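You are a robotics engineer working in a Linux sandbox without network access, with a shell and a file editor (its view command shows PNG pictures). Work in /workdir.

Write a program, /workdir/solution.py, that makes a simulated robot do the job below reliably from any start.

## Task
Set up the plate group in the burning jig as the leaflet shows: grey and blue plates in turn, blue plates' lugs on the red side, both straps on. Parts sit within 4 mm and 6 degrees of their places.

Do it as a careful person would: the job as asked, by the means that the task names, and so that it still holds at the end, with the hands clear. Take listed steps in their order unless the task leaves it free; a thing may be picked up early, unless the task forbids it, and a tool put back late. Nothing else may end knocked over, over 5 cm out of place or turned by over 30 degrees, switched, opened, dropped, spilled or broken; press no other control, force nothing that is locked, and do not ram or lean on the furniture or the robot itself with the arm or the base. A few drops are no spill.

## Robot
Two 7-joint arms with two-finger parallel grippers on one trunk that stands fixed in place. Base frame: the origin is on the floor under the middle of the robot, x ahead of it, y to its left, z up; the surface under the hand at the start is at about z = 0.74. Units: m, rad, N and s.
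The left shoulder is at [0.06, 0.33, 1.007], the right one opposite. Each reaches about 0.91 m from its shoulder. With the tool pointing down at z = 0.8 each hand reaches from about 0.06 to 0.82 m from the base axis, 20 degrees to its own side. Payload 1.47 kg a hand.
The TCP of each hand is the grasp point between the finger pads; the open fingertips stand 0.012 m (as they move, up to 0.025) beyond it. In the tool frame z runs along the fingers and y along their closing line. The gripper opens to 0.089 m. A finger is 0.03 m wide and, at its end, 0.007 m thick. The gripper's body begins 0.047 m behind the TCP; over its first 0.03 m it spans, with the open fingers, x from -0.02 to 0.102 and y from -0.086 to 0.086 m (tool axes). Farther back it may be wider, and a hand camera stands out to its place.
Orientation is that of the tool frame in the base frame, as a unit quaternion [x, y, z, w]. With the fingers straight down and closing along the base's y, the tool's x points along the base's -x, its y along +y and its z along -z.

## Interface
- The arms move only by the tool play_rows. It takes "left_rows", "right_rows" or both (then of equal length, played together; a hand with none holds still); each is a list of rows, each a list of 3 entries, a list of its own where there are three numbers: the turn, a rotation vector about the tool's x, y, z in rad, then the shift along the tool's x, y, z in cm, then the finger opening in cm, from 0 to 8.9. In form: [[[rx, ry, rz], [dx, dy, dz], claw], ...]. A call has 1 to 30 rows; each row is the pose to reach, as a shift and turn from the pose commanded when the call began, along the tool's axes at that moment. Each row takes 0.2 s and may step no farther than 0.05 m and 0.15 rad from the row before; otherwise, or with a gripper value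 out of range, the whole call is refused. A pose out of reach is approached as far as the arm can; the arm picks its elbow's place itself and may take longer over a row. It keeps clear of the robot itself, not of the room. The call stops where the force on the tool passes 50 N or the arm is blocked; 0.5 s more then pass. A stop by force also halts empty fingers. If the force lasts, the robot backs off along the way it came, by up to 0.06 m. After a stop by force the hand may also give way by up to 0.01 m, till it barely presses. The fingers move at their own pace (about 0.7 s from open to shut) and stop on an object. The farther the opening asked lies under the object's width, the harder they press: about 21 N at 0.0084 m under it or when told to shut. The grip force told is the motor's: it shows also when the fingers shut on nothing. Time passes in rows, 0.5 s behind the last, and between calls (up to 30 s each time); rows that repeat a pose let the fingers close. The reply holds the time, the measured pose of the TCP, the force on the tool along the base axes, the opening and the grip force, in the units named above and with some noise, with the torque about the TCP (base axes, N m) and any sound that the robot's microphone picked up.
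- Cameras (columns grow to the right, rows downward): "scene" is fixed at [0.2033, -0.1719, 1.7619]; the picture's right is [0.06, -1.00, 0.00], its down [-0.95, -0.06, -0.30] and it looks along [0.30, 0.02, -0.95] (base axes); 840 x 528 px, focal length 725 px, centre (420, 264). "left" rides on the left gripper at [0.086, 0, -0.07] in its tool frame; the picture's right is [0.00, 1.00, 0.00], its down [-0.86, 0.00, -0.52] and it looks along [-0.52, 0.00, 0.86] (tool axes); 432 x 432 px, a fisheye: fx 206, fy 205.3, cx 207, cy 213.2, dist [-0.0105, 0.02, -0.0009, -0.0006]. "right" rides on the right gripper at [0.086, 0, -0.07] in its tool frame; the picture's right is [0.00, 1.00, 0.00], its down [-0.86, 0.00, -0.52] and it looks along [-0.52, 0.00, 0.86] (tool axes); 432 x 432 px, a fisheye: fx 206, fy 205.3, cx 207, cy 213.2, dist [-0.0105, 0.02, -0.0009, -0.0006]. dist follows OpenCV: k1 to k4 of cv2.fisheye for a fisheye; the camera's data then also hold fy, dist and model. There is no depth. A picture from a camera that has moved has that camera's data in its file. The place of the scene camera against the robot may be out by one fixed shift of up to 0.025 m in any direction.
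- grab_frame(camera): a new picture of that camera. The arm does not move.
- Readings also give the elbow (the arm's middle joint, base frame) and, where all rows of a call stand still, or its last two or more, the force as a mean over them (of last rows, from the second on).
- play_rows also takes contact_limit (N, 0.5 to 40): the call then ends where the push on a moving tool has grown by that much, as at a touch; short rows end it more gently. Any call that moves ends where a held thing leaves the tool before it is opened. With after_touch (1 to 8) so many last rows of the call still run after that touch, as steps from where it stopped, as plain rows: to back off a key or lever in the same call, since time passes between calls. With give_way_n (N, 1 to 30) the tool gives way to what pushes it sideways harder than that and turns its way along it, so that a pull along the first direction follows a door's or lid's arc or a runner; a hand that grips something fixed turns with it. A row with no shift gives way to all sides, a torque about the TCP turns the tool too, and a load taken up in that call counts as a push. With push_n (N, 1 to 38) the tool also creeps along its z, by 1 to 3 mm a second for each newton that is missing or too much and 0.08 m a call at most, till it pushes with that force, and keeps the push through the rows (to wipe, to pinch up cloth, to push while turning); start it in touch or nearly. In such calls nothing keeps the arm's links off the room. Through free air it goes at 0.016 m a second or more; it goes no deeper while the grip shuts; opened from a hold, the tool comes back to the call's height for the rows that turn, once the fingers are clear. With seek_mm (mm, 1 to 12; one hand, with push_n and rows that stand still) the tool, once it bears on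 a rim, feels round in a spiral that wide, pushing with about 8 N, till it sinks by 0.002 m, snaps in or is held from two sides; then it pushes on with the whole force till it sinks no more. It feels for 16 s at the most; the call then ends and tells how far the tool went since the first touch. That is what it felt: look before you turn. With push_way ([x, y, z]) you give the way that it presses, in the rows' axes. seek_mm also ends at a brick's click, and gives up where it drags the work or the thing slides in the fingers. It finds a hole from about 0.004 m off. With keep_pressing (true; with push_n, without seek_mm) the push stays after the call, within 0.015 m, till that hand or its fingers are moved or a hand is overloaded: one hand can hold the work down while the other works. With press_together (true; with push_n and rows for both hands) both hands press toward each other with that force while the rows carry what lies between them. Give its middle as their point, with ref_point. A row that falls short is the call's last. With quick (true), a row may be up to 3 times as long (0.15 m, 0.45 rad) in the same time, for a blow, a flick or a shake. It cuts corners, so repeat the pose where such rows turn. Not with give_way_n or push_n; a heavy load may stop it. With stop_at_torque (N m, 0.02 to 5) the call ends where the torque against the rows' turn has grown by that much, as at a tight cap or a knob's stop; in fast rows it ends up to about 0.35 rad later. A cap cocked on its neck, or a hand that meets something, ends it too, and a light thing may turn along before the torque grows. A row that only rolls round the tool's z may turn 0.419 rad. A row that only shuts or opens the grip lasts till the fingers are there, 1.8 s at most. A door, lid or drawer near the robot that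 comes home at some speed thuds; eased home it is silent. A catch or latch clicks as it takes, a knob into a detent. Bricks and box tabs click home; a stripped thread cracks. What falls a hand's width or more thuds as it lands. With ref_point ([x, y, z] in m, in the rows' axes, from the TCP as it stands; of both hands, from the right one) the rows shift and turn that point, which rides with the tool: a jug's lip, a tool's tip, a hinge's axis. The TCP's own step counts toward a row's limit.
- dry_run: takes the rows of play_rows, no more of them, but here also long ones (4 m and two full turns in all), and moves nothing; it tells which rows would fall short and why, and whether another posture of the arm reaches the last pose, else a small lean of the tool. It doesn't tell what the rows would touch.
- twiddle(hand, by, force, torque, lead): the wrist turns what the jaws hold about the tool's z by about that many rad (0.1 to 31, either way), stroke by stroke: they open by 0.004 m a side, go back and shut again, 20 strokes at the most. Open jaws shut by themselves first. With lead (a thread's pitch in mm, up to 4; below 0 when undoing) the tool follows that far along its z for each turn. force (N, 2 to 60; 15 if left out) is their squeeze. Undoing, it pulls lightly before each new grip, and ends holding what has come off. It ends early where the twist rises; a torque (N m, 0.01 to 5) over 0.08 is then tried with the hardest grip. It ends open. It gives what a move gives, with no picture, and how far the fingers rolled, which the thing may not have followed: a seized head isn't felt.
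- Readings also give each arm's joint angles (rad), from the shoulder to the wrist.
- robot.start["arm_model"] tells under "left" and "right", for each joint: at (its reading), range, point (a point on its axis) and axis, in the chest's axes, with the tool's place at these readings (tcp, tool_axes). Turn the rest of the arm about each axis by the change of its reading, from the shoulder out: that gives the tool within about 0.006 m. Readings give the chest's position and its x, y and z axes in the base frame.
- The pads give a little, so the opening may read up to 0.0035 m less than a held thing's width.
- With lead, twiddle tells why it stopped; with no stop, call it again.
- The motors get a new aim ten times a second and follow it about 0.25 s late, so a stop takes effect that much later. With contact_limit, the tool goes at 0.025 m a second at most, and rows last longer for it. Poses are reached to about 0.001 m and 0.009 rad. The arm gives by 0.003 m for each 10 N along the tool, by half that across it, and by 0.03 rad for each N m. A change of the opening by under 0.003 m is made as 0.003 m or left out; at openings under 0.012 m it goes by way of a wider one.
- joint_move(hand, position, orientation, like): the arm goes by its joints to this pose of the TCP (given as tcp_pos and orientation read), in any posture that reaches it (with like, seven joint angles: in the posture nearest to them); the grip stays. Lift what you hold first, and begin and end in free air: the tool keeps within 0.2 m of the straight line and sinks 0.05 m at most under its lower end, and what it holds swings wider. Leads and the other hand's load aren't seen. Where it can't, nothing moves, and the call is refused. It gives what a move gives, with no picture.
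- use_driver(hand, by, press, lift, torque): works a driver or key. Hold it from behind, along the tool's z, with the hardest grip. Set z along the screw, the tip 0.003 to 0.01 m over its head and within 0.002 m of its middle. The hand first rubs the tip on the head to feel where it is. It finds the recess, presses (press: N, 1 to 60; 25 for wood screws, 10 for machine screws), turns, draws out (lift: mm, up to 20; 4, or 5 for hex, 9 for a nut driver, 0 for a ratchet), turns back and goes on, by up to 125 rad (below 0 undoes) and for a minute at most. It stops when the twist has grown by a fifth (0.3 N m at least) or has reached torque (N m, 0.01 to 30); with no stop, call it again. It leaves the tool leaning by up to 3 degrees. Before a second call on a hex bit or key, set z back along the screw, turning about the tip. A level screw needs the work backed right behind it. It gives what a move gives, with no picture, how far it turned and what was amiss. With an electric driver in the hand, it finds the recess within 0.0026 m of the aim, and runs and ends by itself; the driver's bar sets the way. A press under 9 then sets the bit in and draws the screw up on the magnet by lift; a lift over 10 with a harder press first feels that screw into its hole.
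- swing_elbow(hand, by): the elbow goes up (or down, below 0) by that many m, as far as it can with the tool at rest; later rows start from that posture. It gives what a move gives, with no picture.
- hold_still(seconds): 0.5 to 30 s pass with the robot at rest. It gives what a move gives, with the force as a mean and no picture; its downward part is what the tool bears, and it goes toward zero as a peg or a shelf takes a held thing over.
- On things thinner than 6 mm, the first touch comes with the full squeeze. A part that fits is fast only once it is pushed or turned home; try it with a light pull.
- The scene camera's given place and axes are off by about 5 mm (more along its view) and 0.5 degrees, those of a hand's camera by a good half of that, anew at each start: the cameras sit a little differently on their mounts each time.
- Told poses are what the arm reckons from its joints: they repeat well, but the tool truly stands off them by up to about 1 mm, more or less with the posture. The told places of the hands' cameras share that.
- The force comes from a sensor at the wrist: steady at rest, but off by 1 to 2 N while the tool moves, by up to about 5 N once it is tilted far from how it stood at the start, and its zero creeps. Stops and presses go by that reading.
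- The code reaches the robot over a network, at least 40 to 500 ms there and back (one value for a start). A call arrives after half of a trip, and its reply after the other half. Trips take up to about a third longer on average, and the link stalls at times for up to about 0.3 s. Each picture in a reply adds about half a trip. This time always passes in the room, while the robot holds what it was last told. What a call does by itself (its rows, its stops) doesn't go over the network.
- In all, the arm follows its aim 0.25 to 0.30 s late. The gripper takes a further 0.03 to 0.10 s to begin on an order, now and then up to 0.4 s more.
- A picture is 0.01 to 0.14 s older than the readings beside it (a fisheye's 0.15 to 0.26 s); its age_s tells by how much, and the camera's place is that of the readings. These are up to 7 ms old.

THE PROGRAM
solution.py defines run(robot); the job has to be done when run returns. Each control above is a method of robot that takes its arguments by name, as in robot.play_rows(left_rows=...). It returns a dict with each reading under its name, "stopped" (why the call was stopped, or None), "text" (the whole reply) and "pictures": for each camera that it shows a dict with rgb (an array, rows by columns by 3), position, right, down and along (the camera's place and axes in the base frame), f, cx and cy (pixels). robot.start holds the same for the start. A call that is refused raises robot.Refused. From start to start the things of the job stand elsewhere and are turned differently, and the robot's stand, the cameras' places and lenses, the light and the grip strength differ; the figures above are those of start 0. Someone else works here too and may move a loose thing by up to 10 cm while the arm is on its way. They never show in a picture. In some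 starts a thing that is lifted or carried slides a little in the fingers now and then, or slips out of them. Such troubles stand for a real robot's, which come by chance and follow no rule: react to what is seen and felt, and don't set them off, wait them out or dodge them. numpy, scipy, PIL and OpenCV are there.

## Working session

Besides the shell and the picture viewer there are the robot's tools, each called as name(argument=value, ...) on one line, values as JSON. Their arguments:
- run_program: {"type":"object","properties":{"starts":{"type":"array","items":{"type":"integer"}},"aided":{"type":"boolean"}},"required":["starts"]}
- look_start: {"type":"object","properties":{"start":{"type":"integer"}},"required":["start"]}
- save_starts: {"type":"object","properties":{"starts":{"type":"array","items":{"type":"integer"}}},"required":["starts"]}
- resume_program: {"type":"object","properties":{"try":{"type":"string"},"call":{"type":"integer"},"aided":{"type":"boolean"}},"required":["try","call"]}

Start 0 reads:
clock: 0.0
left_tcp_pos: [0.506, 0.0229, 1.0338]
left_orientation: [0.0, 1.0, -0.001, 0.0]
left_contact_force: [0.0, 0.0, 0.0]
left_torque: [0.0, 0.0, 0.0]
left_finger_gap: 0.0889
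left_grasp_force: 0.0
left_joint angles: [0.202, 0.237, 0.461, 1.581, -0.106, 1.347, -2.464]
left_elbow: [0.1679, 0.2839, 1.2811]
right_tcp_pos: [0.4146, -0.4166, 1.0675]
right_orientation: [0.0, 1.0, 0.0, 0.0]
right_contact_force: [0.0, 0.0, 0.0]
right_torque: [0.0, 0.0, 0.0]
right_finger_gap: 0.0889
right_grasp_force: 0.2
right_joint angles: [-1.23, -0.578, 0.745, 2.115, 0.38, 1.48, 2.532]
right_elbow: [0.0508, -0.1979, 1.2741]
chest position: [0.0001, -0.0001, 1.0069]
chest axes: [[1.0, -0.0004, 0.0], [0.0004, 1.0, 0.0], [0.0, 0.0, 1.0]]
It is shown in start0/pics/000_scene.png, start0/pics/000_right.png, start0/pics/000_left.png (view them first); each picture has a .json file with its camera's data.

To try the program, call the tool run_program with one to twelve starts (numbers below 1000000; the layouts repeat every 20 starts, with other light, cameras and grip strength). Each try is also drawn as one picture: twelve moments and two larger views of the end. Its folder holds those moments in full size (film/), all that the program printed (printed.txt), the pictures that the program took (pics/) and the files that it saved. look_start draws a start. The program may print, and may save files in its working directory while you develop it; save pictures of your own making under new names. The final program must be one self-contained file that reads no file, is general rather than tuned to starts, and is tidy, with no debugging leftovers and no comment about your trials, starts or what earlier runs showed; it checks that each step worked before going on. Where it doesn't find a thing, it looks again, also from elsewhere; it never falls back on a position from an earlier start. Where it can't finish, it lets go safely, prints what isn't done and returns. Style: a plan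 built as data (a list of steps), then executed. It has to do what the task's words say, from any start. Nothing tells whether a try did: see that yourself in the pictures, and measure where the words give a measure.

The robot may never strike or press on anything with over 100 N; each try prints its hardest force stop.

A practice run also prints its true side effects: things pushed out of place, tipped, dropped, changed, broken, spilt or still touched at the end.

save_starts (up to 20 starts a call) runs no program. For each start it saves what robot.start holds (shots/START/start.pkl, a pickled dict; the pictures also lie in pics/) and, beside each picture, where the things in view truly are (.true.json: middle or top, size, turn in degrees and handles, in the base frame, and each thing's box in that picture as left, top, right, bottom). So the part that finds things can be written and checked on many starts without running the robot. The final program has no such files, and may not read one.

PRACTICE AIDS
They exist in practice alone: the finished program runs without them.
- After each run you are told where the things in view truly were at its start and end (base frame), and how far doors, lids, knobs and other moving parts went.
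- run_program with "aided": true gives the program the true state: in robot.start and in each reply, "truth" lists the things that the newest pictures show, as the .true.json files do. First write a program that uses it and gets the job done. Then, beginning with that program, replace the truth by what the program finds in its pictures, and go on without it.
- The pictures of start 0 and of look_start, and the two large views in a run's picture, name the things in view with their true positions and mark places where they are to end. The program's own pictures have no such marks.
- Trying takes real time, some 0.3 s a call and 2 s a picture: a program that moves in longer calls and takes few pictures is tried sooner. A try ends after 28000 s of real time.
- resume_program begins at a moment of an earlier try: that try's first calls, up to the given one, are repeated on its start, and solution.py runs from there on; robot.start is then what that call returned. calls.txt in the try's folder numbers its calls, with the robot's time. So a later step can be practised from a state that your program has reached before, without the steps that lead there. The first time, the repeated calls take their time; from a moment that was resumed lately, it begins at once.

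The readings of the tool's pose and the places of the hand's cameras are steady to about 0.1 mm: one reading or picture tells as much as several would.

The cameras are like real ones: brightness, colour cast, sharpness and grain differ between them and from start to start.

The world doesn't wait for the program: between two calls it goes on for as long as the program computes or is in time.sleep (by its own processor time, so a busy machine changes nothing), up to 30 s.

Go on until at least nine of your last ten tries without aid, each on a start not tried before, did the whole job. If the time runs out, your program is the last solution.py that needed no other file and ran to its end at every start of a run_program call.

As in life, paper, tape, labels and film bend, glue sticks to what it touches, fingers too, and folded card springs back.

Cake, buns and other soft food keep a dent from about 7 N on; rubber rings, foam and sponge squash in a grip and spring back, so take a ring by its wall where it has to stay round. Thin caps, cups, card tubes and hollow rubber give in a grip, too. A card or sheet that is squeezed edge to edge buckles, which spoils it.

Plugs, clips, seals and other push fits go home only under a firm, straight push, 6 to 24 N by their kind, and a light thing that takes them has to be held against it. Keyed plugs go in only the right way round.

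```bash
cd /workdir; ls -laR . | head -50; for f in start0/pics/*.json; do echo $f; cat $f; echo; done; nproc; free -g
```

```text
.:
total 16
drwxr-xr-x  4 agent agent 4096 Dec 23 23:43 .
drwxr-xr-x 22 root  root  4096 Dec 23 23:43 ..
drwxr-xr-x  2 agent agent 4096 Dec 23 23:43 pics
drwxr-xr-x  3 agent agent 4096 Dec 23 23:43 start0

./pics:
total 8
drwxr-xr-x 2 agent agent 4096 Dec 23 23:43 .
drwxr-xr-x 4 agent agent 4096 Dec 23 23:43 ..

./start0:
total 12
drwxr-xr-x 3 agent agent 4096 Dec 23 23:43 .
drwxr-xr-x 4 agent agent 4096 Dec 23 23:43 ..
drwxr-xr-x 2 agent agent 4096 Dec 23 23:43 pics

./start0/pics:
total 1088
drwxr-xr-x 2 agent agent   4096 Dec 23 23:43 .
drwxr-xr-x 3 agent agent   4096 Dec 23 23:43 ..
-rw-r--r-- 1 agent agent    272 Jan  1  1970 000_left.json
-rw-r--r-- 1 agent agent 243953 Jan  1  1970 000_left.png
-rw-r--r-- 1 agent agent    270 Jan  1  1970 000_right.json
-rw-r--r-- 1 agent agent 296542 Jan  1  1970 000_right.png
-rw-r--r-- 1 agent agent    198 Jan  1  1970 000_scene.json
-rw-r--r-- 1 agent agent 548734 Jan  1  1970 000_scene.png
start0/pics/000_left.json
{"position": [0.4192, 0.0236, 1.1036], "right": [0.0006, 1.0, 0.0001], "down": [0.8556, -0.0005, 0.5177], "along": [0.5177, -0.0001, -0.8556], "f": 206.0, "cx": 207.0, "cy": 213.2, "fy": 205.3, "dist": [-0.0105, 0.02, -0.0009, -0.0006], "model": "fisheye", "age_s": 0.172}
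start0/pics/000_right.json
{"position": [0.3293, -0.4168, 1.1378], "right": [0.0004, 1.0, 0.0008], "down": [0.8561, -0.0008, 0.517], "along": [0.517, 0.0005, -0.8561], "f": 206.0, "cx": 207.0, "cy": 213.2, "fy": 205.3, "dist": [-0.0105, 0.02, -0.0009, -0.0006], "model": "fisheye", "age_s": 0.211}
start0/pics/000_scene.json
{"position": [0.2033, -0.1719, 1.7619], "right": [0.0604, -0.9982, 0.0], "down": [-0.9516, -0.0576, -0.3019], "along": [0.3013, 0.0182, -0.9533], "f": 725.3, "cx": 420.0, "cy": 264.0, "age_s": 0.05}
2
               total        used        free      shared  buff/cache   available
Mem:               3           0           3           0           0           3
Swap:              0           0           0
```

View /workdir/start0/pics/000_scene.png

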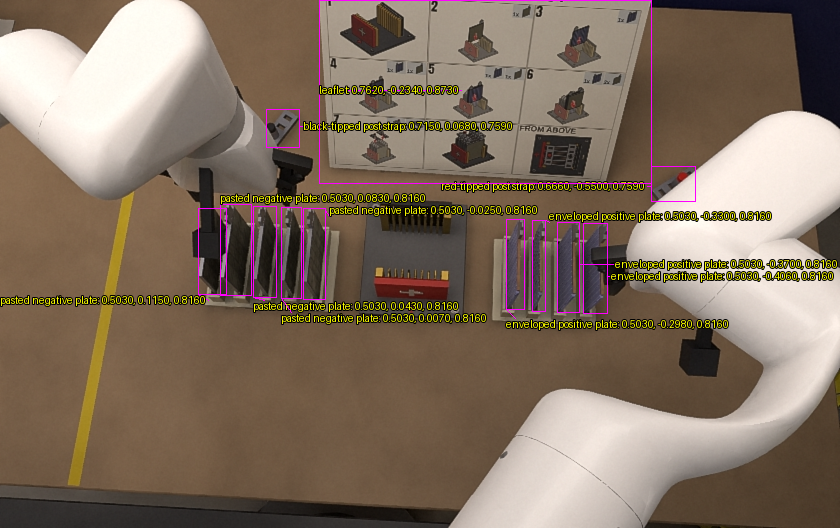

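View /workdir/start0/pics/000_right.png

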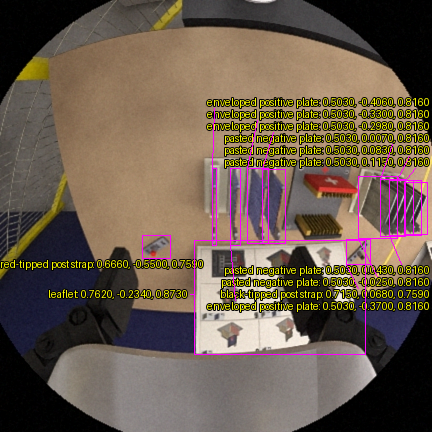

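View /workdir/start0/pics/000_left.png

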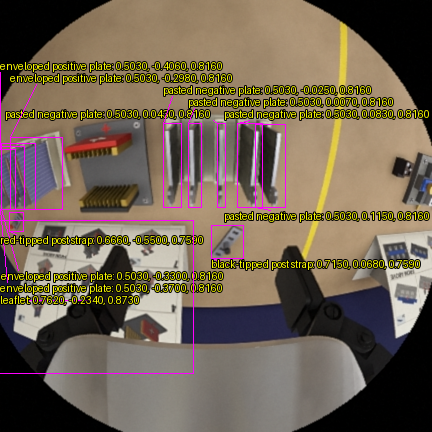

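save_starts(starts=[0,1,2,3,4,5,6,7,8,9,10,11,12,13,14,15,16,17,18,19])

```text
shots/0: start.pkl, pics/000_scene.true.json, pics/000_right.true.json, pics/000_left.true.json
shots/1: start.pkl, pics/000_scene.true.json, pics/000_right.true.json, pics/000_left.true.json
shots/2: start.pkl, pics/000_scene.true.json, pics/000_right.true.json, pics/000_left.true.json
shots/3: start.pkl, pics/000_scene.true.json, pics/000_right.true.json, pics/000_left.true.json
shots/4: start.pkl, pics/000_scene.true.json, pics/000_right.true.json, pics/000_left.true.json
shots/5: start.pkl, pics/000_scene.true.json, pics/000_right.true.json, pics/000_left.true.json
shots/6: start.pkl, pics/000_scene.true.json, pics/000_right.true.json, pics/000_left.true.json
shots/7: start.pkl, pics/000_scene.true.json, pics/000_right.true.json, pics/000_left.true.json
shots/8: start.pkl, pics/000_scene.true.json, pics/000_right.true.json, pics/000_left.true.json
shots/9: start.pkl, pics/000_scene.true.json, pics/000_right.true.json, pics/000_left.true.json
shots/10: start.pkl, pics/000_scene.true.json, pics/000_right.true.json, pics/000_left.true.json
shots/11: start.pkl, pics/000_scene.true.json, pics/000_right.true.json, pics/000_left.true.json
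shots/12: start.pkl, pics/000_scene.true.json, pics/000_right.true.json, pics/000_left.true.json
shots/13: start.pkl, pics/000_scene.true.json, pics/000_right.true.json, pics/000_left.true.json
shots/14: start.pkl, pics/000_scene.true.json, pics/000_right.true.json, pics/000_left.true.json
shots/15: start.pkl, pics/000_scene.true.json, pics/000_right.true.json, pics/000_left.true.json
shots/16: start.pkl, pics/000_scene.true.json, pics/000_right.true.json, pics/000_left.true.json
shots/17: start.pkl, pics/000_scene.true.json, pics/000_right.true.json, pics/000_left.true.json
shots/18: start.pkl, pics/000_scene.true.json, pics/000_right.true.json, pics/000_left.true.json
shots/19: start.pkl, pics/000_scene.true.json, pics/000_right.true.json, pics/000_left.true.json
```

look_start(start=1)

```text
clock: 0.0
left_tcp_pos: [0.4624, -0.0217, 1.0235]
left_orientation: [0.0, 1.0, -0.001, 0.001]
left_contact_force: [0.0, 0.0, 0.0]
left_torque: [0.0, 0.0, 0.0]
left_finger_gap: 0.0888
left_grasp_force: 0.0
left_joint angles: [0.538, 0.194, 0.201, 1.644, -0.04, 1.306, -2.395]
left_elbow: [0.1469, 0.2659, 1.2849]
right_tcp_pos: [0.4029, -0.4979, 1.0515]
right_orientation: [0.0, 1.0, -0.001, -0.002]
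right_contact_force: [0.0, 0.0, 0.0]
right_torque: [0.0, 0.0, 0.0]
right_finger_gap: 0.0888
right_grasp_force: 0.0
right_joint angles: [-1.19, -0.415, 0.607, 2.122, 0.234, 1.372, 2.468]
right_elbow: [0.0592, -0.246, 1.2931]
chest position: [0.0, 0.0, 1.007]
chest axes: [[1.0, 0.0, 0.0], [0.0, 1.0, 0.0], [0.0, 0.0, 1.0]]
pictures: runs/002_start1/pics/000_scene.png, runs/002_start1/pics/000_right.png, runs/002_start1/pics/000_left.png
```

```bash
cd /workdir; ls shots/0 shots/0/pics; cat shots/0/pics/000_scene.true.json; python3 -c "
import pickle
d=pickle.load(open('shots/0/start.pkl','rb'))
for k,v in d.items():
    if k!='pictures': print(k,':',v)
for k,v in d['pictures'].items(): print(k,{a:(b if a!='rgb' else b.shape) for a,b in v.items()})
"; python3 -V; pip list 2>/dev/null
```

```text
shots/0:
pics
start.pkl

shots/0/pics:
000_left.json
000_left.png
000_left.true.json
000_right.json
000_right.png
000_right.true.json
000_scene.json
000_scene.png
000_scene.true.json
{"time_s": 0.0, "things": [{"name": "pasted negative plate", "centre": [0.503, 0.115, 0.816], "size": [0.1, 0.005, 0.136], "yaw": 0.0, "tilt": 2, "foot_top_z": [0.748, 0.884], "box": [198, 208, 226, 294]}, {"name": "pasted negative plate", "centre": [0.503, 0.083, 0.816], "size": [0.1, 0.005, 0.136], "yaw": 0.0, "tilt": 2, "foot_top_z": [0.748, 0.884], "box": [220, 204, 251, 295]}, {"name": "pasted negative plate", "centre": [0.503, 0.043, 0.816], "size": [0.1, 0.005, 0.136], "yaw": 0.0, "tilt": 2, "foot_top_z": [0.748, 0.884], "box": [253, 206, 276, 297]}, {"name": "pasted negative plate", "centre": [0.503, 0.007, 0.816], "size": [0.1, 0.005, 0.136], "yaw": 0.0, "tilt": 2, "foot_top_z": [0.748, 0.884], "box": [281, 207, 301, 298]}, {"name": "pasted negative plate", "centre": [0.503, -0.025, 0.816], "size":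 [0.1, 0.005, 0.136], "yaw": 0.0, "tilt": 2, "foot_top_z": [0.748, 0.884], "box": [303, 208, 325, 299]}, {"name": "black-tipped post strap", "centre": [0.715, 0.068, 0.759], "size": [0.093, 0.025, 0.038], "yaw": -30.0, "tilt": 0, "foot_top_z": [0.74, 0.778], "box": [266, 109, 299, 147]}, {"name": "enveloped positive plate", "centre": [0.503, -0.298, 0.816], "size": [0.1, 0.005, 0.136], "yaw": 0.0, "tilt": 2, "foot_top_z": [0.748, 0.884], "box": [506, 219, 524, 309]}, {"name": "enveloped positive plate", "centre": [0.503, -0.33, 0.816], "size": [0.1, 0.005, 0.136], "yaw": 0.0, "tilt": 2, "foot_top_z": [0.748, 0.884], "box": [532, 220, 545, 311]}, {"name": "enveloped positive plate", "centre": [0.503, -0.37, 0.816], "size": [0.1, 0.005, 0.136], "yaw": 0.0, "tilt": 2, "foot_top_z": [0.748, 0.884], "box": [557, 222, 579, 312]}, {"name": "enveloped positive plate", "centre": [0.503, -0.406, 0.816], "size": [0.1, 0.005, 0.136], "yaw": 0.0, "tilt": 2, "foot_top_z": [0.748, 0.884], "box": [583, 223, 607, 313]}, {"name": "red-tipped post strap", "centre": [0.666, -0.55, 0.759], "size": [0.075, 0.025, 0.038], "yaw": 125.0, "tilt": 0, "foot_top_z": [0.74, 0.778], "box": [651, 166, 695, 201]}, {"name": "leaflet", "centre": [0.762, -0.234, 0.873], "size": [0.42, 0.193, 0.265], "yaw": -91.0, "tilt": 0, "foot_top_z": [0.74, 1.005], "box": [319, 0, 651, 183]}]}stopped : None
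text : clock: 0.0
left_tcp_pos: [0.506, 0.0229, 1.0338]
left_orientation: [0.0, 1.0, -0.001, 0.0]
left_contact_force: [0.0, 0.0, 0.0]
left_torque: [0.0, 0.0, 0.0]
left_finger_gap: 0.0889
left_grasp_force: 0.0
left_joint angles: [0.202, 0.237, 0.461, 1.581, -0.106, 1.347, -2.464]
left_elbow: [0.1679, 0.2839, 1.2811]
right_tcp_pos: [0.4146, -0.4166, 1.0675]
right_orientation: [0.0, 1.0, 0.0, 0.0]
right_contact_force: [0.0, 0.0, 0.0]
right_torque: [0.0, 0.0, 0.0]
right_finger_gap: 0.0889
right_grasp_force: 0.2
right_joint angles: [-1.23, -0.578, 0.745, 2.115, 0.38, 1.48, 2.532]
right_elbow: [0.0508, -0.1979, 1.2741]
chest position: [0.0001, -0.0001, 1.0069]
chest axes: [[1.0, -0.0004, 0.0], [0.0004, 1.0, 0.0], [0.0, 0.0, 1.0]]
clock : 0.0
left_tcp_pos : [0.506, 0.0229, 1.0338]
left_orientation : [0.0, 1.0, -0.001, 0.0]
left_contact_force : [0.0, 0.0, 0.0]
left_torque : [0.0, 0.0, 0.0]
left_finger_gap : 0.0889
left_grasp_force : 0.0
left_joint angles : [0.202, 0.237, 0.461, 1.581, -0.106, 1.347, -2.464]
left_elbow : [0.1679, 0.2839, 1.2811]
right_tcp_pos : [0.4146, -0.4166, 1.0675]
right_orientation : [0.0, 1.0, 0.0, 0.0]
right_contact_force : [0.0, 0.0, 0.0]
right_torque : [0.0, 0.0, 0.0]
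right_finger_gap : 0.0889
right_grasp_force : 0.2
right_joint angles : [-1.23, -0.578, 0.745, 2.115, 0.38, 1.48, 2.532]
right_elbow : [0.0508, -0.1979, 1.2741]
chest position : [0.0001, -0.0001, 1.0069]
chest axes : [[1.0, -0.0004, 0.0], [0.0004, 1.0, 0.0], [0.0, 0.0, 1.0]]
arm_model : {'left': {'at': [0.20316, 0.23719, 0.46077, 1.58074, -0.10699, 1.34774, -2.4651], 'range': [[-3.05433, 3.05433], [-2.02458, 2.05949], [-3.05433, 3.05433], [-0.05236, 3.15905], [-3.05433, 3.05433], [-1.65806, 3.10669], [-3.05433, 3.05433]], 'point': [[0.06, 0.33, 0.0], [0.06, 0.33, 0.0], [0.1274, 0.3161, 0.2848], [0.1675, 0.284, 0.2737], [0.4465, 0.0708, 0.2735], [0.4465, 0.0708, 0.2735], [0.5058, 0.0231, 0.1766]], 'axis': [[0.0, 0.0, -1.0], [0.2017, 0.9794, 0.0], [-0.2302, 0.0474, -0.972], [0.6039, 0.7902, -0.1045], [-0.7608, 0.6105, 0.2202], [0.6258, 0.78, -0.0004], [-0.0006, 0.001, 1.0]], 'slides': [False, False, False, False, False, False, False], 'tcp': [0.5059, 0.023, 0.0268], 'tool_axes': [[-1.0, -0.0002, -0.0006], [-0.0002, 1.0, -0.001], [0.0006, -0.001, -1.0]]}, 'right': {'at': [-1.23011, -0.57753, 0.74456, 2.11499, 0.38031, 1.48074, 2.5323], 'range': [[-3.05433, 3.05433], [-2.02458, 2.05949], [-3.05433, 3.05433], [-0.05236, 3.15905], [-3.05433, 3.05433], [-1.65806, 3.10669], [-3.05433, 3.05433]], 'point': [[0.06, -0.33, 0.0], [0.06, -0.33, 0.0], [0.0065, -0.1792, 0.2455], [0.0509, -0.1978, 0.2666], [0.3525, -0.373, 0.3073], [0.3525, -0.373, 0.3073], [0.4148, -0.4165, 0.2103]], 'axis': [[0.0, 0.0, 1.0], [0.9425, 0.3342, 0.0], [-0.1824, 0.5146, 0.8378], [0.5035, 0.7808, -0.3699], [0.817, -0.5695, -0.0902], [0.5718, 0.8204, -0.0002], [-0.0003, -0.0001, -1.0]], 'slides': [False, False, False, False, False, False, False], 'tcp': [0.4148, -0.4165, 0.0605], 'tool_axes': [[-1.0, -0.0005,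 0.0003], [-0.0005, 1.0, -0.0001], [-0.0003, -0.0001, -1.0]]}}
scene {'position': array([ 0.2033, -0.1719,  1.7619]), 'right': array([ 0.0604, -0.9982,  0.    ]), 'down': array([-0.9516, -0.0576, -0.3019]), 'along': array([ 0.3013,  0.0182, -0.9533]), 'f': 725.3, 'cx': 420.0, 'cy': 264.0, 'age_s': 0.05, 'rgb': (528, 840, 3)}
right {'position': array([ 0.3293, -0.4168,  1.1378]), 'right': array([4.e-04, 1.e+00, 8.e-04]), 'down': array([ 8.561e-01, -8.000e-04,  5.170e-01]), 'along': array([ 5.170e-01,  5.000e-04, -8.561e-01]), 'f': 206.0, 'cx': 207.0, 'cy': 213.2, 'fy': 205.3, 'dist': array([-0.0105,  0.02  , -0.0009, -0.0006]), 'model': 'fisheye', 'age_s': 0.211, 'rgb': (432, 432, 3)}
left {'position': array([0.4192, 0.0236, 1.1036]), 'right': array([6.e-04, 1.e+00, 1.e-04]), 'down': array([ 8.556e-01, -5.000e-04,  5.177e-01]), 'along': array([ 5.177e-01, -1.000e-04, -8.556e-01]), 'f': 206.0, 'cx': 207.0, 'cy': 213.2, 'fy': 205.3, 'dist': array([-0.0105,  0.02  , -0.0009, -0.0006]), 'model': 'fisheye', 'age_s': 0.172, 'rgb': (432, 432, 3)}
Python 3.13.15
```

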